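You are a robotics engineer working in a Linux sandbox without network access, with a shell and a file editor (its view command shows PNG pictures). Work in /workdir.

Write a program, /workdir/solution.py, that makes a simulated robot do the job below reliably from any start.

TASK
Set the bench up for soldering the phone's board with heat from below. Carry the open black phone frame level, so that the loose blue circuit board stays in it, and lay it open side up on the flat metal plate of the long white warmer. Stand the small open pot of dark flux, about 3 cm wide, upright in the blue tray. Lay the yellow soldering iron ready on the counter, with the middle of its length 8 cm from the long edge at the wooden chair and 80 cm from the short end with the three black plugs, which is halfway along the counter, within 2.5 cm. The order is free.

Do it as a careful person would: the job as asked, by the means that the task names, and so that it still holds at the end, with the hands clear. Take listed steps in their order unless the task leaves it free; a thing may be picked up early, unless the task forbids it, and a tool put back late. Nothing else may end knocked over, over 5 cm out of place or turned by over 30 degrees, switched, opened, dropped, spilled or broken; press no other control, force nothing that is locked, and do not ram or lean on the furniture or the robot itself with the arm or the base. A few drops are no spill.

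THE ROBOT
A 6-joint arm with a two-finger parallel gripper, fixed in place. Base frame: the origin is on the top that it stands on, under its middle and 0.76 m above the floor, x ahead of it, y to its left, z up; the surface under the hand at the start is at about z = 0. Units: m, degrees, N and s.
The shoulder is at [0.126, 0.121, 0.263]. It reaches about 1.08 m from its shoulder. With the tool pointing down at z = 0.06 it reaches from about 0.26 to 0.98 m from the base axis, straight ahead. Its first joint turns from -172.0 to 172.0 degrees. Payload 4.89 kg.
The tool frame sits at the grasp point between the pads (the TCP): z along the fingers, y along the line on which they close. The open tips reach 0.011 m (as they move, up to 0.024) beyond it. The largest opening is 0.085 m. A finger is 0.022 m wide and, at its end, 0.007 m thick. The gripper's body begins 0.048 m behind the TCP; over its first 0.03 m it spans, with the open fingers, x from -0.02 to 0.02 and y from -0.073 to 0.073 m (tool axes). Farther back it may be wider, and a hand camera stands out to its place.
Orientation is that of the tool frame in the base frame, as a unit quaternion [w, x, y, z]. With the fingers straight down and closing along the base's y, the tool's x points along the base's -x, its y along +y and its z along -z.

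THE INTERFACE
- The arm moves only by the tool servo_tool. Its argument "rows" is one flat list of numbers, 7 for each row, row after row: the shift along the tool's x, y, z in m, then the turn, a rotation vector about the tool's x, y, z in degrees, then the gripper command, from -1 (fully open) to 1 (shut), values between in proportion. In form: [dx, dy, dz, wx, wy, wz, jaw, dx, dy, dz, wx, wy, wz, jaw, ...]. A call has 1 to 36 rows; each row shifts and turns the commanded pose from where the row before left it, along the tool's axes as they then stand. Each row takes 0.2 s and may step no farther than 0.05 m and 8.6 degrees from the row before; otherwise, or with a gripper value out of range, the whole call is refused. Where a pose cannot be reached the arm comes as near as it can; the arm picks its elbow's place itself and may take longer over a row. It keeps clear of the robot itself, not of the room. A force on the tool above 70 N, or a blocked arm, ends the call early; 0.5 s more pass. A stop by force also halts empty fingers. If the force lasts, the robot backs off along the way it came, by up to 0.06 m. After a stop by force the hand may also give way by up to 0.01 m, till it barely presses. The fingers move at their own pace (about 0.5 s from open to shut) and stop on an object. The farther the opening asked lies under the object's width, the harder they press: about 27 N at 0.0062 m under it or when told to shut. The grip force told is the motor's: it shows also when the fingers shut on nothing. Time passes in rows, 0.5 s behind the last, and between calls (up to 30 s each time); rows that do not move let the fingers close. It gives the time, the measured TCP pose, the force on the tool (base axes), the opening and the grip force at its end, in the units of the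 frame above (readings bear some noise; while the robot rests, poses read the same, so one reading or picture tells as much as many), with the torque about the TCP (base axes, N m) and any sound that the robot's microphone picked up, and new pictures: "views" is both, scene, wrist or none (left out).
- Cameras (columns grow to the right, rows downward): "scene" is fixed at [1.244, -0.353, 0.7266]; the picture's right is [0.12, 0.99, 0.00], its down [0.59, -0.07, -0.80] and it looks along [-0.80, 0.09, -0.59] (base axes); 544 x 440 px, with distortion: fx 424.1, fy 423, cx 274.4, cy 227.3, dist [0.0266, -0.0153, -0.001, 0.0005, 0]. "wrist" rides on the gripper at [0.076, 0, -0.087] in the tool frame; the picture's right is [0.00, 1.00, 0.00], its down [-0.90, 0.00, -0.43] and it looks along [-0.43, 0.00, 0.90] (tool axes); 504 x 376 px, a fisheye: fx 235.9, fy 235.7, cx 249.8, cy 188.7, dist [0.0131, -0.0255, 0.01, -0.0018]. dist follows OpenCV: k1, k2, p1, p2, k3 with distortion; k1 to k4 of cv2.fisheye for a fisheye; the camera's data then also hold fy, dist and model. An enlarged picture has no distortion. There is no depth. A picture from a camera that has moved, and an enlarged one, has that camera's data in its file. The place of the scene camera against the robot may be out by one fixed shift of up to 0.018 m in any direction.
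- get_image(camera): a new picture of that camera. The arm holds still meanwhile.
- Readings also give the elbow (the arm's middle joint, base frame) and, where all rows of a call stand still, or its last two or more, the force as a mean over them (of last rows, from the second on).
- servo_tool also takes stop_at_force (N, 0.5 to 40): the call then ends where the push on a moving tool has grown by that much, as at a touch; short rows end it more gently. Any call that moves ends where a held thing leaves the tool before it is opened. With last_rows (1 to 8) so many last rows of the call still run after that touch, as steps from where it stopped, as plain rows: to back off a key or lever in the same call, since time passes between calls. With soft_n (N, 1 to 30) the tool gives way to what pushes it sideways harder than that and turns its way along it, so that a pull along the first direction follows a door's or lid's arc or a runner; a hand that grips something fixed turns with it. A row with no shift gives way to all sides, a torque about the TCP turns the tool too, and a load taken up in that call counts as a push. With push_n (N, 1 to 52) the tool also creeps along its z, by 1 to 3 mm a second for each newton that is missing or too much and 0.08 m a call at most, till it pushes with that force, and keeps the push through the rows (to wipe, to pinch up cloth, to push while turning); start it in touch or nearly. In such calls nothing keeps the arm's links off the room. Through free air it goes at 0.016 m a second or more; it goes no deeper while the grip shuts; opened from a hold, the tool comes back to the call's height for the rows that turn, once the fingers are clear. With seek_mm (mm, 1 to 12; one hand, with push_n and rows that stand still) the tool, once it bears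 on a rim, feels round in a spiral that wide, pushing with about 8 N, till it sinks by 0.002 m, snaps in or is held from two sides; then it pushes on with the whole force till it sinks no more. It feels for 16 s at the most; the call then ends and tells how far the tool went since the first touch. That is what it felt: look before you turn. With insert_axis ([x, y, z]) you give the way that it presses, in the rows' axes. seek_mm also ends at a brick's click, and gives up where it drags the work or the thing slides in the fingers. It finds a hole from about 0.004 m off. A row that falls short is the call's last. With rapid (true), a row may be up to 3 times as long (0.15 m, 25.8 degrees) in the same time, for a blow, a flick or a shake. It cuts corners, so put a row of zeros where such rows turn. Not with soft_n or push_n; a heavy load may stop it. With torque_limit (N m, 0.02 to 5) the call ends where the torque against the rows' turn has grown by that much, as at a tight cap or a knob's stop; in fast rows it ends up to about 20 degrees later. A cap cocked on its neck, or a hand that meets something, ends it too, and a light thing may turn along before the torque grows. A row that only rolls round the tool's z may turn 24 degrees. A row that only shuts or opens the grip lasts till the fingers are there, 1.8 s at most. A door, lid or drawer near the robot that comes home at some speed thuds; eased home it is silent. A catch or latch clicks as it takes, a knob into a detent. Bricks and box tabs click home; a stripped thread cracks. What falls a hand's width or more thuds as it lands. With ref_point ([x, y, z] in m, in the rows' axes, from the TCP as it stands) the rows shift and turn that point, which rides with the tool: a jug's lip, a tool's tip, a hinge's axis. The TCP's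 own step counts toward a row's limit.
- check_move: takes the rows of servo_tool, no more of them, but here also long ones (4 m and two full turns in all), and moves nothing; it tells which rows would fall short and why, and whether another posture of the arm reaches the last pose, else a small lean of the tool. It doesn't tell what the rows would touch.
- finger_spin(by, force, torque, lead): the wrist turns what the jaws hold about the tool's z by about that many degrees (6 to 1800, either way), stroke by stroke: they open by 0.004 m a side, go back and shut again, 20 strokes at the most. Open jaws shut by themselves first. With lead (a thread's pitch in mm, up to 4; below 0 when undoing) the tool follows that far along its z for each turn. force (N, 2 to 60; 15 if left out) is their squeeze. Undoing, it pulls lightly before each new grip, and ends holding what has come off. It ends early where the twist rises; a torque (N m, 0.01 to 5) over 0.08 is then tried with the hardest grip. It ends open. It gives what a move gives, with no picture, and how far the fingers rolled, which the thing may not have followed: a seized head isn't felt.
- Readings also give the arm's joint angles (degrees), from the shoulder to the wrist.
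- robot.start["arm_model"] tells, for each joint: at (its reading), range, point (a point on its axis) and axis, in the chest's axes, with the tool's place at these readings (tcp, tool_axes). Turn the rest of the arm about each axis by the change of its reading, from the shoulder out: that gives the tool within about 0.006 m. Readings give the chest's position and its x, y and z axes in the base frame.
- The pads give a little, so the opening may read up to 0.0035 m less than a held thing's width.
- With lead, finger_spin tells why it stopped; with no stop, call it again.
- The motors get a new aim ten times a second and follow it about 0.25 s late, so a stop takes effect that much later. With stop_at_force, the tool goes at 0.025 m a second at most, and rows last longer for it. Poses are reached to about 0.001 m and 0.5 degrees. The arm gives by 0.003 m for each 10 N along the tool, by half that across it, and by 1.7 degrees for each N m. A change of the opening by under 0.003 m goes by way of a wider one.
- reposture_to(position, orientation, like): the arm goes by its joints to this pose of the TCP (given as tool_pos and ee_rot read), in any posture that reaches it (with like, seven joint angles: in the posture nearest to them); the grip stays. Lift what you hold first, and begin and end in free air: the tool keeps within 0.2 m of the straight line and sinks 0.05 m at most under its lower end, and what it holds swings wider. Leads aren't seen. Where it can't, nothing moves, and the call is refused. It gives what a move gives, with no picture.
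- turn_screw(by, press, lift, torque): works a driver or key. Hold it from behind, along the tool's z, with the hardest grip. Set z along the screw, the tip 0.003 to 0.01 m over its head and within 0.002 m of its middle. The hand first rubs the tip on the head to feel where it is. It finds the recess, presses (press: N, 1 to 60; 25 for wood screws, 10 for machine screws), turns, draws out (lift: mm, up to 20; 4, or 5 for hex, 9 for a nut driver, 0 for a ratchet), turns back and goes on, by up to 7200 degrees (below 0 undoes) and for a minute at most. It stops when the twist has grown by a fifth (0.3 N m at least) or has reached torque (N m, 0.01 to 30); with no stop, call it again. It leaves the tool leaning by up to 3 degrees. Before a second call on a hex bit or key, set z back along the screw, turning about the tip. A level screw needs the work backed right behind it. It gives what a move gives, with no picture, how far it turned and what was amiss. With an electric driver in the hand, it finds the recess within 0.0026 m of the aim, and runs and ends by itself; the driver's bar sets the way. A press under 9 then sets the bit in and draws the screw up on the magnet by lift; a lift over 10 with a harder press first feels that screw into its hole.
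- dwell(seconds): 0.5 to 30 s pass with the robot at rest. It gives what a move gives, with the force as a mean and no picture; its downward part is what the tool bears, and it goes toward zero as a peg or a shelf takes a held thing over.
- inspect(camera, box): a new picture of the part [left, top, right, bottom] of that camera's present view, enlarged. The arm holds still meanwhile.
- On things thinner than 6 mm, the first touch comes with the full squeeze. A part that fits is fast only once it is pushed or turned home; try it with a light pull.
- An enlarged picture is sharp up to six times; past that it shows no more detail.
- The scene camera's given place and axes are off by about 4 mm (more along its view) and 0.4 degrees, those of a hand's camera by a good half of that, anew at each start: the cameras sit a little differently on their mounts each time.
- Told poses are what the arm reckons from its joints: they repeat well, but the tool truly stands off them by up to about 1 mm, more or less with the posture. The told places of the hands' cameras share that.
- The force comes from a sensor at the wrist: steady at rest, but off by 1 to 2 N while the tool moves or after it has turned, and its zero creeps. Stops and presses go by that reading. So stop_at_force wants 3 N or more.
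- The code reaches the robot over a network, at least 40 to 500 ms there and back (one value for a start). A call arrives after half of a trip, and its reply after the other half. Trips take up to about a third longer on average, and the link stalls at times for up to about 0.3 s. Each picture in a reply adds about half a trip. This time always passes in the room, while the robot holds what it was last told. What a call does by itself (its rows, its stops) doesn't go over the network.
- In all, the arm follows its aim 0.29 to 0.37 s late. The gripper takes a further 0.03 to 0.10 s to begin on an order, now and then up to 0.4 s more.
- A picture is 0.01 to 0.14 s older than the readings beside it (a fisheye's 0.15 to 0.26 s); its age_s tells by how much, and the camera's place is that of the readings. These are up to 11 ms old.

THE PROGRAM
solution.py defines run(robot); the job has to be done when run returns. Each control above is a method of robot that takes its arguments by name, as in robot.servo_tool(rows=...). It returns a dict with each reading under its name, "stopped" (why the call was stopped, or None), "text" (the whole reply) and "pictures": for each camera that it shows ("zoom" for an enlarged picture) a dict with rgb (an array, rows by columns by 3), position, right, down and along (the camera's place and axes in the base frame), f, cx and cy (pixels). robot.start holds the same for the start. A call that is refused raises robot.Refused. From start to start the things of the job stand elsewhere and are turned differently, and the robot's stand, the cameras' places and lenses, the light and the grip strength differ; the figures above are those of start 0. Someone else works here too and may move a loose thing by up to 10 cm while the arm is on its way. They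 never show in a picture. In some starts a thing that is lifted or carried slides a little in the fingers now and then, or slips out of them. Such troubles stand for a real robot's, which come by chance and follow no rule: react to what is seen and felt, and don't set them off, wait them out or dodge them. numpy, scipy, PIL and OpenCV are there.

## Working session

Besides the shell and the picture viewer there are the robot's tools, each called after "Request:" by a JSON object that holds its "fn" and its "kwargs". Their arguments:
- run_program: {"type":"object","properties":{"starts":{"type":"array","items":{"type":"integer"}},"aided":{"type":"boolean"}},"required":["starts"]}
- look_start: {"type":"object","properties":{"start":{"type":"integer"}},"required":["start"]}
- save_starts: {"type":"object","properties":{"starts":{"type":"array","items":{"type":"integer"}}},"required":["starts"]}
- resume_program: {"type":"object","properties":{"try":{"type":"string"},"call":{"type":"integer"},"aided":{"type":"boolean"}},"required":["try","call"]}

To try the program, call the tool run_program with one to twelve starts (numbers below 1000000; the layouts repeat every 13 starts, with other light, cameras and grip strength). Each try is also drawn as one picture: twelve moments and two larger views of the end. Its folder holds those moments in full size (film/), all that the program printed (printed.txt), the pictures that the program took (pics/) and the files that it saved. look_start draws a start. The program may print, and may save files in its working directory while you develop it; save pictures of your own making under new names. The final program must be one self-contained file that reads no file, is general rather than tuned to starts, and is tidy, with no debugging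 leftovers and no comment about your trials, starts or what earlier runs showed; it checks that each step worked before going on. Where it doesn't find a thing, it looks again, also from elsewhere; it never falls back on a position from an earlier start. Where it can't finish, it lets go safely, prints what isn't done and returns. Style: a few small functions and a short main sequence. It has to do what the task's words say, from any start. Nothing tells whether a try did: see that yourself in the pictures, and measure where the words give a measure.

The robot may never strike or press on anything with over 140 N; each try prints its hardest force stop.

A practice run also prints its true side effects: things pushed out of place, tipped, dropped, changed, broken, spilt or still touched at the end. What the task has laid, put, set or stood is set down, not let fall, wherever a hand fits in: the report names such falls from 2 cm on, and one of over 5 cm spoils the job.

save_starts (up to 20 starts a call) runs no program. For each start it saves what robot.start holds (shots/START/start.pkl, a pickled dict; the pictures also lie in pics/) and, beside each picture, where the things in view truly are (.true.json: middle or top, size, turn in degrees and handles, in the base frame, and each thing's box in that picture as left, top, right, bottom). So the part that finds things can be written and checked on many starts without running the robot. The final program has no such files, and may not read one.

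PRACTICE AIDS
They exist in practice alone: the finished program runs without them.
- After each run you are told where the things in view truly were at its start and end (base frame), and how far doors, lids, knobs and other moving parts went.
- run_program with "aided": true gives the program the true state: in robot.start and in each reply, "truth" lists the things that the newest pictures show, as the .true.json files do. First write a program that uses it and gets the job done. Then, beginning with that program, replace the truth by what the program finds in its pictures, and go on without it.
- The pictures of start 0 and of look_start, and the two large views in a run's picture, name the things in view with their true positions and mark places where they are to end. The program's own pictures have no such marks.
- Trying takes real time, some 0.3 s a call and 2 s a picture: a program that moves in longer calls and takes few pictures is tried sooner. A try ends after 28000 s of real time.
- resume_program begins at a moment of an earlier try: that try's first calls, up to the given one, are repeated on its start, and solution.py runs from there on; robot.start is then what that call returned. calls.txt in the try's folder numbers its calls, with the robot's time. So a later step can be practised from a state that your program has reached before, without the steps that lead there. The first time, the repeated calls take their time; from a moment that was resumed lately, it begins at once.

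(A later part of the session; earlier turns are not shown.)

Request:
{"fn": "run_program", "kwargs": {"starts": [54,55,56,57,58,60,61,62,63,64,65,66]}}

```text
start 54: the program ran to its end; ended at 233 s after 148 calls; force stops 0; side effects: none; picture: runs/028_start54/film.png
truly, at the start (base frame, m): phone frame middle [0.332, -0.523, 0.003], turned 43.0 degrees; warming plate top [0.648, 0.028, 0.066], turned 45.0 degrees; small flux pot middle [0.221, -0.572, 0.024], turned 82.0 degrees; blue parts tray top [0.75, -0.146, 0.003], turned -63.0 degrees; yellow soldering iron middle [0.329, -0.401, 0.011], turned -104.0 degrees; repair counter top [0.269, -0.523, 0.0], turned 45.0 degrees; white wall charger middle [0.465, -0.215, 0.011], turned 30.0 degrees; black back cover middle [0.458, -0.286, 0.003], turned 7.0 degrees; metal shield plate middle [0.476, -0.299, 0.005], turned 7.0 degrees; glass screen guard middle [0.462, -0.292, 0.001], turned -16.0 degrees; striped tape roll middle [0.419, -0.168, 0.009], turned 45.0 degrees; white wipes box middle [0.481, -0.124, 0.009], turned 23.0 degrees; steel pry rod middle [0.528, -0.168, 0.003], turned 27.0 degrees; warmer key middle [0.576, -0.078, 0.056], slid to -0.0 (shut 0.0, open 0.002); tweezer leg middle [0.294, -0.154, 0.004], turned to -0.0 degrees (shut 0.0, open 3.0); steel tweezers middle [0.293, -0.15, 0.004], turned 31.0 degrees
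truly, at the end (base frame, m): phone frame middle [0.646, 0.027, 0.069], turned 45.0 degrees; warming plate top [0.648, 0.028, 0.066], turned 45.0 degrees; small flux pot middle [0.749, -0.148, 0.028], turned 82.0 degrees; blue parts tray top [0.75, -0.146, 0.003], turned -63.0 degrees; yellow soldering iron middle [0.382, -0.495, 0.011], turned -110.0 degrees; repair counter top [0.269, -0.523, 0.0], turned 45.0 degrees; tiny port board middle [0.278, -0.509, 0.001], turned 45.0 degrees; burnt flux crumb middle [0.276, -0.466, 0.001], turned 60.0 degrees; teal phone middle [0.558, -0.408, 0.004], turned 35.0 degrees; burnt brown sponge middle [0.204, -0.475, 0.01]; black speaker module middle [0.21, -0.518, 0.002], turned 58.0 degrees; brass wool middle [0.175, -0.445, 0.025], turned 47.0 degrees; green charging board middle [0.184, -0.52, 0.001], turned 77.0 degrees; metal shield plate middle [0.476, -0.299, 0.005], turned 7.0 degrees; silver precision screwdriver middle [0.255, -0.34, 0.005], turned 63.0 degrees; glass screen guard middle [0.462, -0.292, 0.001], turned -16.0 degrees
truly, parts that move: warmer key slides from 0 (shut) to 2 (open) mm: -0 at the start, -0 to -0 on the way, -0 at the end; tweezer leg turns from 0 (shut) to 3 (open) degrees: -0 at the start, -0 to -0 on the way, -0 at the end; bath lid turns from 0 (shut) to 100 (open) degrees: -0 at the start, -0 to -0 on the way, -0 at the end; phone side key slides from 0 (shut) to 1 (open) mm: -0 at the start, -0 to -0 on the way, -0 at the end; bath start key slides from 0 (shut) to 2 (open) mm: -0 at the start, -0 to -0 on the way, -0 at the end; top steel drawer slides from 0 (shut) to 465 (open) mm: 0 at the start, 0 to 0 on the way, 0 at the end
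All done.

start 55: the program ran to its end; ended at 249 s after 148 calls; force stops 0; side effects: none; picture: runs/028_start55/film.png
truly, at the start (base frame, m): phone frame middle [0.403, -0.452, 0.003], turned 43.0 degrees; warming plate top [0.718, 0.099, 0.066], turned 45.0 degrees; small flux pot middle [0.31, -0.573, 0.024], turned 28.0 degrees; blue parts tray top [0.806, -0.057, 0.003], turned -62.0 degrees; yellow soldering iron middle [0.4, -0.331, 0.011], turned -104.0 degrees; repair counter top [0.339, -0.453, 0.0], turned 45.0 degrees; white wall charger middle [0.535, -0.144, 0.011], turned 30.0 degrees; striped tape roll middle [0.49, -0.097, 0.009], turned 45.0 degrees; warmer key middle [0.647, -0.008, 0.056], slid to -0.0 (shut 0.0, open 0.002); white wipes box middle [0.552, -0.054, 0.009], turned 23.0 degrees; bath start key middle [0.462, 0.093, 0.072], slid to -0.0 (shut 0.0, open 0.002); black back cover middle [0.528, -0.216, 0.003], turned 7.0 degrees; glass screen guard middle [0.532, -0.221, 0.001], turned -16.0 degrees; metal shield plate middle [0.547, -0.228, 0.005], turned 7.0 degrees; steel pry rod middle [0.599, -0.097, 0.003], turned 27.0 degrees; battery charger middle [0.474, -0.001, 0.012], turned 45.0 degrees
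truly, at the end (base frame, m): phone frame middle [0.718, 0.099, 0.069], turned 46.0 degrees; small flux pot middle [0.806, -0.058, 0.028], turned 29.0 degrees; blue parts tray top [0.806, -0.057, 0.003], turned -61.0 degrees; yellow soldering iron middle [0.453, -0.426, 0.011], turned -109.0 degrees; repair counter top [0.339, -0.453, 0.0], turned 45.0 degrees; tiny port board middle [0.349, -0.438, 0.001], turned 45.0 degrees; burnt flux crumb middle [0.347, -0.395, 0.001], turned 60.0 degrees; teal phone middle [0.629, -0.338, 0.004], turned 35.0 degrees; burnt brown sponge middle [0.275, -0.404, 0.01]; black speaker module middle [0.28, -0.448, 0.002], turned 58.0 degrees; brass wool middle [0.245, -0.374, 0.025], turned 47.0 degrees; green charging board middle [0.255, -0.449, 0.001], turned 77.0 degrees; metal shield plate middle [0.547, -0.228, 0.005], turned 7.0 degrees; silver precision screwdriver middle [0.326, -0.269, 0.005], turned 63.0 degrees; glass screen guard middle [0.532, -0.221, 0.001], turned -16.0 degrees; black back cover middle [0.528, -0.216, 0.003], turned 7.0 degrees
truly, parts that move: warmer key slides from 0 (shut) to 2 (open) mm: -0 at the start, -0 to -0 on the way, -0 at the end; bath start key slides from 0 (shut) to 2 (open) mm: -0 at the start, -0 to -0 on the way, -0 at the end; phone side key slides from 0 (shut) to 1 (open) mm: -0 at the start, -0 to -0 on the way, -0 at the end; iron switch turns from -12 (shut) to 12 (open) degrees: -12 at the start, -12 to -12 on the way, -12 at the end; bath lid turns from 0 (shut) to 100 (open) degrees: -0 at the start, -0 to -0 on the way, -0 at the end; top steel drawer slides from 0 (shut) to 465 (open) mm: 0 at the start, 0 to 0 on the way, 0 at the end
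All done.

start 56: the program ran to its end; ended at 218 s after 148 calls; force stops 0; side effects: none; picture: runs/028_start56/film.png
truly, at the start (base frame, m): phone frame middle [0.332, -0.452, 0.003], turned 43.0 degrees; warming plate top [0.648, 0.099, 0.066], turned 45.0 degrees; small flux pot middle [0.223, -0.595, 0.024], turned 50.0 degrees; blue parts tray top [0.659, -0.146, 0.003], turned 60.0 degrees; yellow soldering iron middle [0.329, -0.331, 0.011], turned -104.0 degrees; repair counter top [0.269, -0.453, 0.0], turned 45.0 degrees; warmer key middle [0.576, -0.008, 0.056], slid to -0.0 (shut 0.0, open 0.002); screen warmer middle [0.624, 0.076, 0.033], turned 45.0 degrees; bath lid middle [0.452, 0.184, 0.103], turned to -0.0 degrees (shut 0.0, open 100.0); bath start key middle [0.392, 0.093, 0.072], slid to -0.0 (shut 0.0, open 0.002); white wipes box middle [0.481, -0.054, 0.009], turned 23.0 degrees; steel pry rod middle [0.528, -0.097, 0.003], turned 27.0 degrees; battery charger middle [0.404, -0.001, 0.012], turned 45.0 degrees; blue parts tray middle [0.659, -0.146, 0.008], turned 60.0 degrees; white wall charger middle [0.465, -0.144, 0.011], turned 30.0 degrees; striped tape roll middle [0.419, -0.097, 0.009], turned 45.0 degrees
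truly, at the end (base frame, m): phone frame middle [0.646, 0.101, 0.069], turned 45.0 degrees; warming plate top [0.648, 0.099, 0.066], turned 45.0 degrees; small flux pot middle [0.658, -0.148, 0.028], turned 51.0 degrees; blue parts tray top [0.659, -0.146, 0.003], turned 60.0 degrees; yellow soldering iron middle [0.377, -0.427, 0.011], turned -111.0 degrees; repair counter top [0.269, -0.453, 0.0], turned 45.0 degrees; tiny port board middle [0.278, -0.438, 0.001], turned 45.0 degrees; burnt flux crumb middle [0.276, -0.395, 0.001], turned 60.0 degrees; teal phone middle [0.558, -0.338, 0.004], turned 35.0 degrees; burnt brown sponge middle [0.204, -0.404, 0.01]; black speaker module middle [0.21, -0.448, 0.002], turned 58.0 degrees; brass wool middle [0.175, -0.374, 0.025], turned 47.0 degrees; green charging board middle [0.184, -0.449, 0.001], turned 77.0 degrees; silver precision screwdriver middle [0.255, -0.269, 0.005], turned 63.0 degrees; metal shield plate middle [0.476, -0.228, 0.005], turned 7.0 degrees; grey iron stand middle [0.163, -0.366, 0.039], turned 47.0 degrees
truly, parts that move: warmer key slides from 0 (shut) to 2 (open) mm: -0 at the start, -0 to -0 on the way, -0 at the end; bath lid turns from 0 (shut) to 100 (open) degrees: -0 at the start, -0 to -0 on the way, -0 at the end; bath start key slides from 0 (shut) to 2 (open) mm: -0 at the start, -0 to -0 on the way, -0 at the end; phone side key slides from 0 (shut) to 1 (open) mm: -0 at the start, -0 to -0 on the way, -0 at the end
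All done.

start 57: the program ran to its end; ended at 257 s after 148 calls; force stops 0; side effects: none; picture: runs/028_start57/film.png
truly, at the start (base frame, m): phone frame middle [0.368, -0.488, 0.003], turned 43.0 degrees; warming plate top [0.683, 0.064, 0.066], turned 45.0 degrees; small flux pot middle [0.304, -0.61, 0.024], turned 24.0 degrees; blue parts tray top [0.769, -0.12, 0.003], turned -6.0 degrees; yellow soldering iron middle [0.365, -0.366, 0.011], turned -104.0 degrees; repair counter top [0.304, -0.488, 0.0], turned 45.0 degrees; brass wool middle [0.21, -0.409, 0.025], turned 47.0 degrees; grey iron stand middle [0.198, -0.401, 0.039], turned 47.0 degrees; burnt brown sponge middle [0.24, -0.439, 0.01]; teal backing sheet middle [0.078, -0.385, 0.02], its own corners [[0.084, -0.454, 0.019], [0.133, -0.427, 0.019], [0.071, -0.315, 0.019], [0.022, -0.343, 0.019]], 100% lying open; blue phone middle [0.079, -0.382, 0.015], turned 29.0 degrees; black antenna cover middle [0.165, -0.464, 0.002], turned 18.0 degrees; silver precision screwdriver middle [0.29, -0.304, 0.005], turned 63.0 degrees; green charging board middle [0.22, -0.484, 0.001], turned 77.0 degrees; black speaker module middle [0.245, -0.483, 0.002], turned 58.0 degrees; small battery box middle [0.07, -0.354, 0.006], turned 29.0 degrees
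truly, at the end (base frame, m): phone frame middle [0.682, 0.064, 0.069], turned 45.0 degrees; warming plate top [0.683, 0.064, 0.066], turned 45.0 degrees; small flux pot middle [0.77, -0.118, 0.028], turned 24.0 degrees; blue parts tray top [0.769, -0.12, 0.003], turned -6.0 degrees; yellow soldering iron middle [0.416, -0.46, 0.011], turned -110.0 degrees; repair counter top [0.304, -0.488, 0.0], turned 45.0 degrees; tiny port board middle [0.313, -0.474, 0.001], turned 45.0 degrees; burnt flux crumb middle [0.311, -0.431, 0.001], turned 60.0 degrees; teal phone middle [0.593, -0.373, 0.004], turned 35.0 degrees; burnt brown sponge middle [0.24, -0.439, 0.01]; black speaker module middle [0.245, -0.483, 0.002], turned 58.0 degrees; brass wool middle [0.21, -0.409, 0.025], turned 47.0 degrees; green charging board middle [0.22, -0.484, 0.001], turned 77.0 degrees; metal shield plate middle [0.512, -0.264, 0.005], turned 7.0 degrees; silver precision screwdriver middle [0.29, -0.304, 0.005], turned 63.0 degrees; glass screen guard middle [0.497, -0.256, 0.001], turned -16.0 degrees
truly, parts that move: warmer key slides from 0 (shut) to 2 (open) mm: -0 at the start, -0 to -0 on the way, -0 at the end; bath lid turns from 0 (shut) to 100 (open) degrees: -0 at the start, -0 to -0 on the way, -0 at the end; phone side key slides from 0 (shut) to 1 (open) mm: -0 at the start, -0 to -0 on the way, -0 at the end; bath start key slides from 0 (shut) to 2 (open) mm: -0 at the start, -0 to -0 on the way, -0 at the end
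All done.

start 58: the program ran to its end; ended at 301 s after 151 calls; force stops 0; side effects: none; picture: runs/028_start58/film.png
truly, at the start (base frame, m): phone frame middle [0.403, -0.452, 0.003], turned 43.0 degrees; warming plate top [0.718, 0.099, 0.066], turned 45.0 degrees; small flux pot middle [0.342, -0.555, 0.024], turned 117.0 degrees; blue parts tray top [0.731, -0.141, 0.003], turned -125.0 degrees; yellow soldering iron middle [0.4, -0.331, 0.011], turned -104.0 degrees; repair counter top [0.339, -0.453, 0.0], turned 45.0 degrees; bath start key middle [0.462, 0.093, 0.072], slid to -0.0 (shut 0.0, open 0.002); striped tape roll middle [0.49, -0.097, 0.009], turned 45.0 degrees; battery charger middle [0.474, -0.001, 0.012], turned 45.0 degrees; white wall charger middle [0.535, -0.144, 0.011], turned 30.0 degrees; tweezer leg middle [0.365, -0.083, 0.004], turned to -0.0 degrees (shut 0.0, open 3.0); steel tweezers middle [0.364, -0.079, 0.004], turned 31.0 degrees; white wipes box middle [0.552, -0.054, 0.009], turned 23.0 degrees; warmer key middle [0.647, -0.008, 0.056], slid to -0.0 (shut 0.0, open 0.002); bath lid middle [0.523, 0.184, 0.103], turned to -0.0 degrees (shut 0.0, open 100.0); black back cover middle [0.528, -0.216, 0.003], turned 7.0 degrees
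truly, at the end (base frame, m): phone frame middle [0.717, 0.099, 0.069], turned 45.0 degrees; warming plate top [0.718, 0.099, 0.066], turned 45.0 degrees; small flux pot middle [0.758, -0.117, 0.028], turned 117.0 degrees; blue parts tray top [0.758, -0.118, 0.003], turned -135.0 degrees; yellow soldering iron middle [0.453, -0.429, 0.011], turned -109.0 degrees; repair counter top [0.339, -0.453, 0.0], turned 45.0 degrees; tiny port board middle [0.349, -0.438, 0.001], turned 45.0 degrees; burnt flux crumb middle [0.347, -0.395, 0.001], turned 60.0 degrees; teal phone middle [0.629, -0.338, 0.004], turned 35.0 degrees; black speaker module middle [0.28, -0.448, 0.002], turned 58.0 degrees; burnt brown sponge middle [0.275, -0.404, 0.01]; brass wool middle [0.245, -0.374, 0.025], turned 47.0 degrees; green charging board middle [0.255, -0.449, 0.001], turned 77.0 degrees; metal shield plate middle [0.547, -0.228, 0.005], turned 7.0 degrees; silver precision screwdriver middle [0.326, -0.269, 0.005], turned 63.0 degrees; glass screen guard middle [0.532, -0.221, 0.001], turned -16.0 degrees
truly, parts that move: bath start key slides from 0 (shut) to 2 (open) mm: -0 at the start, -0 to -0 on the way, -0 at the end; tweezer leg turns from 0 (shut) to 3 (open) degrees: -0 at the start, -0 to -0 on the way, -0 at the end; warmer key slides from 0 (shut) to 2 (open) mm: -0 at the start, -0 to -0 on the way, -0 at the end; bath lid turns from 0 (shut) to 100 (open) degrees: -0 at the start, -0 to -0 on the way, -0 at the end; phone side key slides from 0 (shut) to 1 (open) mm: -0 at the start, -0 to -0 on the way, -0 at the end; iron switch turns from -12 (shut) to 12 (open) degrees: -12 at the start, -12 to -12 on the way, -12 at the end
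All done.

start 60: the program ran to its end; ended at 239 s after 148 calls; force stops 0; side effects: none; picture: runs/028_start60/film.png
truly, at the start (base frame, m): phone frame middle [0.368, -0.488, 0.003], turned 43.0 degrees; warming plate top [0.683, 0.064, 0.066], turned 45.0 degrees; small flux pot middle [0.298, -0.647, 0.024], turned -133.0 degrees; blue parts tray top [0.699, -0.162, 0.003], turned -139.0 degrees; yellow soldering iron middle [0.365, -0.366, 0.011], turned -104.0 degrees; repair counter top [0.304, -0.488, 0.0], turned 45.0 degrees; warmer key middle [0.612, -0.043, 0.056], slid to -0.0 (shut 0.0, open 0.002); bath start key middle [0.427, 0.058, 0.072], slid to -0.0 (shut 0.0, open 0.002); white wipes box middle [0.516, -0.089, 0.009], turned 23.0 degrees; bath lid middle [0.488, 0.149, 0.103], turned to -0.0 degrees (shut 0.0, open 100.0); striped tape roll middle [0.455, -0.132, 0.009], turned 45.0 degrees; white wall charger middle [0.5, -0.179, 0.011], turned 30.0 degrees; steel pry rod middle [0.564, -0.132, 0.003], turned 27.0 degrees; battery charger middle [0.439, -0.036, 0.012], turned 45.0 degrees; screen warmer middle [0.66, 0.04, 0.033], turned 45.0 degrees; black back cover middle [0.493, -0.251, 0.003], turned 7.0 degrees
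truly, at the end (base frame, m): phone frame middle [0.68, 0.064, 0.069], turned 45.0 degrees; warming plate top [0.683, 0.064, 0.066], turned 45.0 degrees; small flux pot middle [0.697, -0.161, 0.028], turned -73.0 degrees; blue parts tray top [0.699, -0.162, 0.003], turned -139.0 degrees; yellow soldering iron middle [0.414, -0.461, 0.011], turned -110.0 degrees; repair counter top [0.304, -0.488, 0.0], turned 45.0 degrees; tiny port board middle [0.313, -0.474, 0.001], turned 45.0 degrees; burnt flux crumb middle [0.311, -0.431, 0.001], turned 60.0 degrees; teal phone middle [0.593, -0.373, 0.004], turned 35.0 degrees; burnt brown sponge middle [0.24, -0.439, 0.01]; black speaker module middle [0.245, -0.483, 0.002], turned 58.0 degrees; brass wool middle [0.21, -0.409, 0.025], turned 47.0 degrees; green charging board middle [0.22, -0.484, 0.001], turned 77.0 degrees; silver precision screwdriver middle [0.29, -0.304, 0.005], turned 63.0 degrees; metal shield plate middle [0.512, -0.264, 0.005], turned 7.0 degrees; grey iron stand middle [0.198, -0.401, 0.039], turned 47.0 degrees
truly, parts that move: warmer key slides from 0 (shut) to 2 (open) mm: -0 at the start, -0 to -0 on the way, -0 at the end; bath start key slides from 0 (shut) to 2 (open) mm: -0 at the start, -0 to -0 on the way, -0 at the end; bath lid turns from 0 (shut) to 100 (open) degrees: -0 at the start, -0 to -0 on the way, -0 at the end; phone side key slides from 0 (shut) to 1 (open) mm: -0 at the start, -0 to -0 on the way, -0 at the end
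All done.

start 61: the program ran to its end; ended at 249 s after 148 calls; force stops 0; side effects: none; picture: runs/028_start61/film.png
truly, at the start (base frame, m): phone frame middle [0.438, -0.417, 0.003], turned 43.0 degrees; warming plate top [0.754, 0.134, 0.066], turned 45.0 degrees; small flux pot middle [0.375, -0.542, 0.024], turned -86.0 degrees; blue parts tray top [0.733, -0.166, 0.003], turned 143.0 degrees; yellow soldering iron middle [0.435, -0.295, 0.011], turned -104.0 degrees; repair counter top [0.375, -0.417, 0.0], turned 45.0 degrees; bath lid middle [0.558, 0.219, 0.103], turned to -0.0 degrees (shut 0.0, open 100.0); bath start key middle [0.498, 0.129, 0.072], slid to -0.0 (shut 0.0, open 0.002); warmer key middle [0.682, 0.027, 0.056], slid to -0.0 (shut 0.0, open 0.002); ultrasonic bath middle [0.536, 0.203, 0.049], turned 45.0 degrees; screen warmer middle [0.73, 0.111, 0.033], turned 45.0 degrees; battery charger middle [0.51, 0.035, 0.012], turned 45.0 degrees; battery charger cord middle [0.69, 0.227, 0.012]; white wipes box middle [0.587, -0.019, 0.009], turned 23.0 degrees; battery charger plug middle [0.802, 0.342, 0.115], turned -45.0 degrees; screen warmer plug middle [0.876, 0.268, 0.115], turned -45.0 degrees
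truly, at the end (base frame, m): phone frame middle [0.751, 0.135, 0.069], turned 45.0 degrees; small flux pot middle [0.732, -0.166, 0.028], turned -82.0 degrees; blue parts tray top [0.733, -0.166, 0.003], turned 143.0 degrees; yellow soldering iron middle [0.483, -0.391, 0.011], turned -110.0 degrees; repair counter top [0.375, -0.417, 0.0], turned 45.0 degrees; tiny port board middle [0.384, -0.403, 0.001], turned 45.0 degrees; burnt flux crumb middle [0.382, -0.36, 0.001], turned 60.0 degrees; teal phone middle [0.664, -0.302, 0.004], turned 35.0 degrees; burnt brown sponge middle [0.31, -0.369, 0.01]; black speaker module middle [0.316, -0.412, 0.002], turned 58.0 degrees; brass wool middle [0.281, -0.339, 0.025], turned 47.0 degrees; green charging board middle [0.29, -0.414, 0.001], turned 77.0 degrees; silver precision screwdriver middle [0.361, -0.234, 0.005], turned 63.0 degrees; metal shield plate middle [0.582, -0.193, 0.005], turned 7.0 degrees; grey iron stand middle [0.269, -0.331, 0.039], turned 47.0 degrees; glass screen guard middle [0.568, -0.186, 0.001], turned -16.0 degrees
truly, parts that move: bath lid turns from 0 (shut) to 100 (open) degrees: -0 at the start, -0 to -0 on the way, -0 at the end; bath start key slides from 0 (shut) to 2 (open) mm: -0 at the start, -0 to -0 on the way, -0 at the end; warmer key slides from 0 (shut) to 2 (open) mm: -0 at the start, -0 to -0 on the way, -0 at the end; phone side key slides from 0 (shut) to 1 (open) mm: -0 at the start, -0 to -0 on the way, -0 at the end; iron switch turns from -12 (shut) to 12 (open) degrees: -12 at the start, -12 to -12 on the way, -12 at the end; light switch turns from -12 (shut) to 12 (open) degrees: 12 at the start, 12 to 12 on the way, 12 at the end
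All done.

start 62: the program ran to its end; ended at 263 s after 148 calls; force stops 0; side effects: none; picture: runs/028_start62/film.png
truly, at the start (base frame, m): phone frame middle [0.368, -0.417, 0.003], turned 43.0 degrees; warming plate top [0.683, 0.134, 0.066], turned 45.0 degrees; small flux pot middle [0.273, -0.566, 0.024], turned 172.0 degrees; blue parts tray top [0.769, -0.018, 0.003], turned 24.0 degrees; yellow soldering iron middle [0.365, -0.295, 0.011], turned -104.0 degrees; repair counter top [0.304, -0.417, 0.0], turned 45.0 degrees; blue circuit board middle [0.353, -0.423, 0.004], turned 41.0 degrees; tiny port board middle [0.313, -0.403, 0.001], turned 45.0 degrees; black speaker module middle [0.245, -0.412, 0.002], turned 58.0 degrees; burnt brown sponge middle [0.24, -0.368, 0.01]; green charging board middle [0.22, -0.414, 0.001], turned 77.0 degrees; brass wool middle [0.21, -0.339, 0.025], turned 47.0 degrees; yellow cord middle [0.241, -0.58, 0.007]; grey iron stand middle [0.198, -0.331, 0.039], turned 47.0 degrees; black antenna cover middle [0.165, -0.393, 0.002], turned 18.0 degrees; white flux pot cap middle [0.221, -0.631, 0.005], turned 45.0 degrees
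truly, at the end (base frame, m): phone frame middle [0.681, 0.135, 0.069], turned 46.0 degrees; warming plate top [0.683, 0.134, 0.066], turned 45.0 degrees; small flux pot middle [0.769, -0.019, 0.028], turned 170.0 degrees; blue parts tray top [0.769, -0.018, 0.003], turned 24.0 degrees; yellow soldering iron middle [0.416, -0.388, 0.011], turned -111.0 degrees; repair counter top [0.304, -0.417, 0.0], turned 45.0 degrees; tiny port board middle [0.313, -0.403, 0.001], turned 45.0 degrees; burnt flux crumb middle [0.311, -0.36, 0.001], turned 60.0 degrees; teal phone middle [0.593, -0.302, 0.004], turned 35.0 degrees; burnt brown sponge middle [0.24, -0.368, 0.01]; black speaker module middle [0.245, -0.412, 0.002], turned 58.0 degrees; brass wool middle [0.21, -0.339, 0.025], turned 47.0 degrees; green charging board middle [0.22, -0.414, 0.001], turned 77.0 degrees; metal shield plate middle [0.512, -0.193, 0.005], turned 7.0 degrees; silver precision screwdriver middle [0.29, -0.234, 0.005], turned 63.0 degrees; glass screen guard middle [0.497, -0.186, 0.001], turned -16.0 degrees
truly, parts that move: iron switch turns from -12 (shut) to 12 (open) degrees: -12 at the start, -12 to -12 on the way, -12 at the end; warmer key slides from 0 (shut) to 2 (open) mm: -0 at the start, -0 to -0 on the way, -0 at the end; phone side key slides from 0 (shut) to 1 (open) mm: -0 at the start, -0 to -0 on the way, -0 at the end; bath start key slides from 0 (shut) to 2 (open) mm: -0 at the start, -0 to -0 on the way, -0 at the end; bath lid turns from 0 (shut) to 100 (open) degrees: -0 at the start, -0 to -0 on the way, -0 at the end; top steel drawer slides from 0 (shut) to 465 (open) mm: 0 at the start, 0 to 0 on the way, 0 at the end
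All done.

start 63: the program ran to its end; ended at 252 s after 148 calls; force stops 0; side effects: none; picture: runs/028_start63/film.png
truly, at the start (base frame, m): phone frame middle [0.368, -0.488, 0.003], turned 43.0 degrees; warming plate top [0.683, 0.064, 0.066], turned 45.0 degrees; small flux pot middle [0.309, -0.629, 0.024], turned 114.0 degrees; blue parts tray top [0.742, -0.129, 0.003], turned 20.0 degrees; yellow soldering iron middle [0.365, -0.366, 0.011], turned -104.0 degrees; repair counter top [0.304, -0.488, 0.0], turned 45.0 degrees; blue circuit board middle [0.353, -0.493, 0.004], turned 41.0 degrees; brass wool middle [0.21, -0.409, 0.025], turned 47.0 degrees; silver precision screwdriver middle [0.29, -0.304, 0.005], turned 63.0 degrees; burnt brown sponge middle [0.24, -0.439, 0.01]; grey iron stand middle [0.198, -0.401, 0.039], turned 47.0 degrees; black speaker module middle [0.245, -0.483, 0.002], turned 58.0 degrees; metal shield plate middle [0.512, -0.264, 0.005], turned 7.0 degrees; green charging board middle [0.22, -0.484, 0.001], turned 77.0 degrees; black back cover middle [0.493, -0.251, 0.003], turned 7.0 degrees; glass screen guard middle [0.497, -0.256, 0.001], turned -16.0 degrees
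truly, at the end (base frame, m): phone frame middle [0.68, 0.063, 0.069], turned 46.0 degrees; warming plate top [0.683, 0.064, 0.066], turned 45.0 degrees; small flux pot middle [0.74, -0.13, 0.028], turned 114.0 degrees; blue parts tray top [0.742, -0.129, 0.003], turned 20.0 degrees; yellow soldering iron middle [0.416, -0.461, 0.011], turned -110.0 degrees; repair counter top [0.304, -0.488, 0.0], turned 45.0 degrees; tiny port board middle [0.313, -0.474, 0.001], turned 45.0 degrees; burnt flux crumb middle [0.311, -0.431, 0.001], turned 60.0 degrees; teal phone middle [0.593, -0.373, 0.004], turned 35.0 degrees; burnt brown sponge middle [0.24, -0.439, 0.01]; black speaker module middle [0.245, -0.483, 0.002], turned 58.0 degrees; brass wool middle [0.21, -0.409, 0.025], turned 47.0 degrees; green charging board middle [0.22, -0.484, 0.001], turned 77.0 degrees; metal shield plate middle [0.512, -0.264, 0.005], turned 7.0 degrees; silver precision screwdriver middle [0.29, -0.304, 0.005], turned 63.0 degrees; glass screen guard middle [0.497, -0.256, 0.001], turned -16.0 degrees
truly, parts that move: warmer key slides from 0 (shut) to 2 (open) mm: -0 at the start, -0 to -0 on the way, -0 at the end; bath lid turns from 0 (shut) to 100 (open) degrees: -0 at the start, -0 to -0 on the way, -0 at the end; phone side key slides from 0 (shut) to 1 (open) mm: -0 at the start, -0 to -0 on the way, -0 at the end; bath start key slides from 0 (shut) to 2 (open) mm: -0 at the start, -0 to -0 on the way, -0 at the end
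All done.

start 64: the program ran to its end; ended at 240 s after 148 calls; force stops 0; side effects: none; picture: runs/028_start64/film.png
truly, at the start (base frame, m): phone frame middle [0.368, -0.417, 0.003], turned 43.0 degrees; warming plate top [0.683, 0.134, 0.066], turned 45.0 degrees; small flux pot middle [0.203, -0.508, 0.024], turned -155.0 degrees; blue parts tray top [0.762, -0.046, 0.003], turned 147.0 degrees; yellow soldering iron middle [0.365, -0.295, 0.011], turned -104.0 degrees; repair counter top [0.304, -0.417, 0.0], turned 45.0 degrees; black speaker module middle [0.245, -0.412, 0.002], turned 58.0 degrees; green charging board middle [0.22, -0.414, 0.001], turned 77.0 degrees; brass wool middle [0.21, -0.339, 0.025], turned 47.0 degrees; burnt brown sponge middle [0.24, -0.368, 0.01]; blue circuit board middle [0.353, -0.423, 0.004], turned 41.0 degrees; grey iron stand middle [0.198, -0.331, 0.039], turned 47.0 degrees; black antenna cover middle [0.165, -0.393, 0.002], turned 18.0 degrees; yellow cord middle [0.241, -0.58, 0.007]; green precision screwdriver middle [0.168, -0.567, 0.006], turned 110.0 degrees; thin black wire middle [0.134, -0.534, 0.002]
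truly, at the end (base frame, m): phone frame middle [0.683, 0.134, 0.069], turned 45.0 degrees; warming plate top [0.683, 0.134, 0.066], turned 45.0 degrees; small flux pot middle [0.76, -0.047, 0.028], turned 175.0 degrees; blue parts tray top [0.762, -0.046, 0.003], turned 147.0 degrees; yellow soldering iron middle [0.415, -0.389, 0.011], turned -110.0 degrees; repair counter top [0.304, -0.417, 0.0], turned 45.0 degrees; tiny port board middle [0.313, -0.403, 0.001], turned 45.0 degrees; burnt flux crumb middle [0.311, -0.36, 0.001], turned 60.0 degrees; teal phone middle [0.593, -0.302, 0.004], turned 35.0 degrees; burnt brown sponge middle [0.24, -0.368, 0.01]; black speaker module middle [0.245, -0.412, 0.002], turned 58.0 degrees; brass wool middle [0.21, -0.339, 0.025], turned 47.0 degrees; green charging board middle [0.22, -0.414, 0.001], turned 77.0 degrees; silver precision screwdriver middle [0.29, -0.234, 0.005], turned 63.0 degrees; metal shield plate middle [0.512, -0.193, 0.005], turned 7.0 degrees; grey iron stand middle [0.198, -0.331, 0.039], turned 47.0 degrees
truly, parts that move: iron switch turns from -12 (shut) to 12 (open) degrees: -12 at the start, -12 to -12 on the way, -12 at the end; warmer key slides from 0 (shut) to 2 (open) mm: -0 at the start, -0 to -0 on the way, -0 at the end; phone side key slides from 0 (shut) to 1 (open) mm: -0 at the start, -0 to -0 on the way, -0 at the end; bath start key slides from 0 (shut) to 2 (open) mm: -0 at the start, -0 to -0 on the way, -0 at the end; bath lid turns from 0 (shut) to 100 (open) degrees: -0 at the start, -0 to -0 on the way, -0 at the end
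All done.

start 65: the program ran to its end; ended at 292 s after 176 calls; force stops 0; side effects: none; picture: runs/028_start65/film.png
truly, at the start (base frame, m): phone frame middle [0.368, -0.488, 0.003], turned 43.0 degrees; warming plate top [0.683, 0.063, 0.066], turned 45.0 degrees; small flux pot middle [0.191, -0.75, 0.024], turned -86.0 degrees; blue parts tray top [0.745, -0.135, 0.003], turned 145.0 degrees; yellow soldering iron middle [0.365, -0.366, 0.011], turned -104.0 degrees; repair counter top [0.304, -0.488, 0.0], turned 45.0 degrees; bath lid middle [0.488, 0.149, 0.103], turned to -0.0 degrees (shut 0.0, open 100.0); bath start key middle [0.427, 0.058, 0.072], slid to -0.0 (shut 0.0, open 0.002); warmer key middle [0.612, -0.043, 0.056], slid to -0.0 (shut 0.0, open 0.002); ultrasonic bath middle [0.465, 0.132, 0.049], turned 45.0 degrees; screen warmer middle [0.66, 0.04, 0.033], turned 45.0 degrees; battery charger cord middle [0.619, 0.157, 0.012]; battery charger plug middle [0.731, 0.271, 0.115], turned -45.0 degrees; battery charger middle [0.439, -0.036, 0.012], turned 45.0 degrees; white wipes box middle [0.516, -0.089, 0.009], turned 23.0 degrees; screen warmer plug middle [0.806, 0.197, 0.115], turned -45.0 degrees
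truly, at the end (base frame, m): phone frame middle [0.681, 0.063, 0.069], turned 45.0 degrees; warming plate top [0.683, 0.063, 0.066], turned 45.0 degrees; small flux pot middle [0.744, -0.135, 0.028], turned -86.0 degrees; blue parts tray top [0.745, -0.135, 0.003], turned 145.0 degrees; yellow soldering iron middle [0.417, -0.46, 0.011], turned -110.0 degrees; repair counter top [0.304, -0.488, 0.0], turned 45.0 degrees; tiny port board middle [0.313, -0.474, 0.001], turned 45.0 degrees; burnt flux crumb middle [0.311, -0.431, 0.001], turned 60.0 degrees; teal phone middle [0.593, -0.373, 0.004], turned 35.0 degrees; burnt brown sponge middle [0.24, -0.439, 0.01]; black speaker module middle [0.245, -0.483, 0.002], turned 58.0 degrees; brass wool middle [0.21, -0.41, 0.025], turned 47.0 degrees; green charging board middle [0.22, -0.484, 0.001], turned 77.0 degrees; metal shield plate middle [0.511, -0.264, 0.005], turned 7.0 degrees; silver precision screwdriver middle [0.29, -0.304, 0.005], turned 63.0 degrees; glass screen guard middle [0.497, -0.256, 0.001], turned -16.0 degrees
truly, parts that move: bath lid turns from 0 (shut) to 100 (open) degrees: -0 at the start, -0 to -0 on the way, -0 at the end; bath start key slides from 0 (shut) to 2 (open) mm: -0 at the start, -0 to -0 on the way, -0 at the end; warmer key slides from 0 (shut) to 2 (open) mm: -0 at the start, -0 to -0 on the way, -0 at the end; phone side key slides from 0 (shut) to 1 (open) mm: -0 at the start, -0 to -0 on the way, -0 at the end
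Trouble with the phone frame on the warmer's plate: it slipped out of the fingers.
All done.

start 66: the program ran to its end; ended at 224 s after 148 calls; force stops 0; side effects: none; picture: runs/028_start66/film.png
truly, at the start (base frame, m): phone frame middle [0.368, -0.488, 0.003], turned 43.0 degrees; warming plate top [0.683, 0.064, 0.066], turned 45.0 degrees; small flux pot middle [0.225, -0.584, 0.024], turned -52.0 degrees; blue parts tray top [0.703, -0.17, 0.003], turned -160.0 degrees; yellow soldering iron middle [0.365, -0.366, 0.011], turned -104.0 degrees; repair counter top [0.304, -0.488, 0.0], turned 45.0 degrees; brass wool middle [0.21, -0.409, 0.025], turned 47.0 degrees; grey iron stand middle [0.198, -0.401, 0.039], turned 47.0 degrees; teal backing sheet middle [0.078, -0.385, 0.02], its own corners [[0.084, -0.454, 0.019], [0.133, -0.427, 0.019], [0.071, -0.315, 0.019], [0.022, -0.343, 0.019]], 100% lying open; black antenna cover middle [0.165, -0.464, 0.002], turned 18.0 degrees; blue phone middle [0.079, -0.382, 0.015], turned 29.0 degrees; glue carton middle [0.02, -0.467, 0.019], turned 26.0 degrees; green screen box middle [0.037, -0.524, 0.019], turned 23.0 degrees; thick black lead middle [0.028, -0.538, 0.021]; burnt brown sponge middle [0.24, -0.439, 0.01]; green charging board middle [0.22, -0.484, 0.001], turned 77.0 degrees
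truly, at the end (base frame, m): phone frame middle [0.681, 0.064, 0.069], turned 45.0 degrees; warming plate top [0.683, 0.064, 0.066], turned 45.0 degrees; small flux pot middle [0.703, -0.17, 0.028], turned -52.0 degrees; blue parts tray top [0.703, -0.17, 0.003], turned -160.0 degrees; yellow soldering iron middle [0.417, -0.459, 0.011], turned -110.0 degrees; repair counter top [0.304, -0.488, 0.0], turned 45.0 degrees; tiny port board middle [0.313, -0.474, 0.001], turned 45.0 degrees; burnt flux crumb middle [0.311, -0.431, 0.001], turned 60.0 degrees; teal phone middle [0.593, -0.373, 0.004], turned 35.0 degrees; burnt brown sponge middle [0.24, -0.439, 0.01]; black speaker module middle [0.245, -0.483, 0.002], turned 58.0 degrees; brass wool middle [0.21, -0.409, 0.025], turned 47.0 degrees; green charging board middle [0.22, -0.484, 0.001], turned 77.0 degrees; metal shield plate middle [0.512, -0.264, 0.005], turned 7.0 degrees; silver precision screwdriver middle [0.29, -0.304, 0.005], turned 63.0 degrees; glass screen guard middle [0.497, -0.256, 0.001], turned -16.0 degrees
truly, parts that move: alcohol spray trigger turns from 0 (shut) to 20 (open) degrees: -0 at the start, -0 to -0 on the way, -0 at the end; warmer key slides from 0 (shut) to 2 (open) mm: -0 at the start, -0 to -0 on the way, -0 at the end; phone side key slides from 0 (shut) to 1 (open) mm: -0 at the start, -0 to -0 on the way, -0 at the end; bath start key slides from 0 (shut) to 2 (open) mm: -0 at the start, -0 to -0 on the way, -0 at the end; bath lid turns from 0 (shut) to 100 (open) degrees: -0 at the start, -0 to -0 on the way, -0 at the end
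All done.
```

```bash
cd /workdir && ls runs | tail -14 && ls runs/028_start65 runs/028_start65/pics | head -80 && cat runs/028_start65/printed.txt && wc solution.py && cmp solution.py main.py && echo same
```

```text
027_start52
027_start53
028_start54
028_start55
028_start56
028_start57
028_start58
028_start60
028_start61
028_start62
028_start63
028_start64
028_start65
028_start66
runs/028_start65:
calls.txt
film
film.png
pics
printed.txt
solution.py

runs/028_start65/pics:
000_scene.json
000_scene.png
000_wrist.json
000_wrist.png
002_wrist.json
002_wrist.png
006_wrist.json
006_wrist.png
007_zoom.json
007_zoom.png
009_wrist.json
009_wrist.png
010_zoom.json
010_zoom.png
013_wrist.json
013_wrist.png
014_zoom.json
014_zoom.png
016_wrist.json
016_wrist.png
017_zoom.json
017_zoom.png
020_wrist.json
020_wrist.png
021_zoom.json
021_zoom.png
023_wrist.json
023_wrist.png
024_zoom.json
024_zoom.png
027_wrist.json
027_wrist.png
028_zoom.json
028_zoom.png
030_wrist.json
030_wrist.png
031_zoom.json
031_zoom.png
034_wrist.json
034_wrist.png
035_zoom.json
035_zoom.png
038_wrist.json
038_wrist.png
039_zoom.json
039_zoom.png
041_wrist.json
041_wrist.png
042_zoom.json
042_zoom.png
045_wrist.json
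045_wrist.png
046_zoom.json
046_zoom.png
062_wrist.json
062_wrist.png
063_zoom.json
063_zoom.png
066_wrist.json
066_wrist.png
067_zoom.json
067_zoom.png
090_wrist.json
090_wrist.png
091_zoom.json
091_zoom.png
094_wrist.json
094_wrist.png
095_zoom.json
095_zoom.png
097_wrist.json
Trouble with the phone frame on the warmer's plate: it slipped out of the fingers.
All done.
  671  3674 31334 solution.py
same
```

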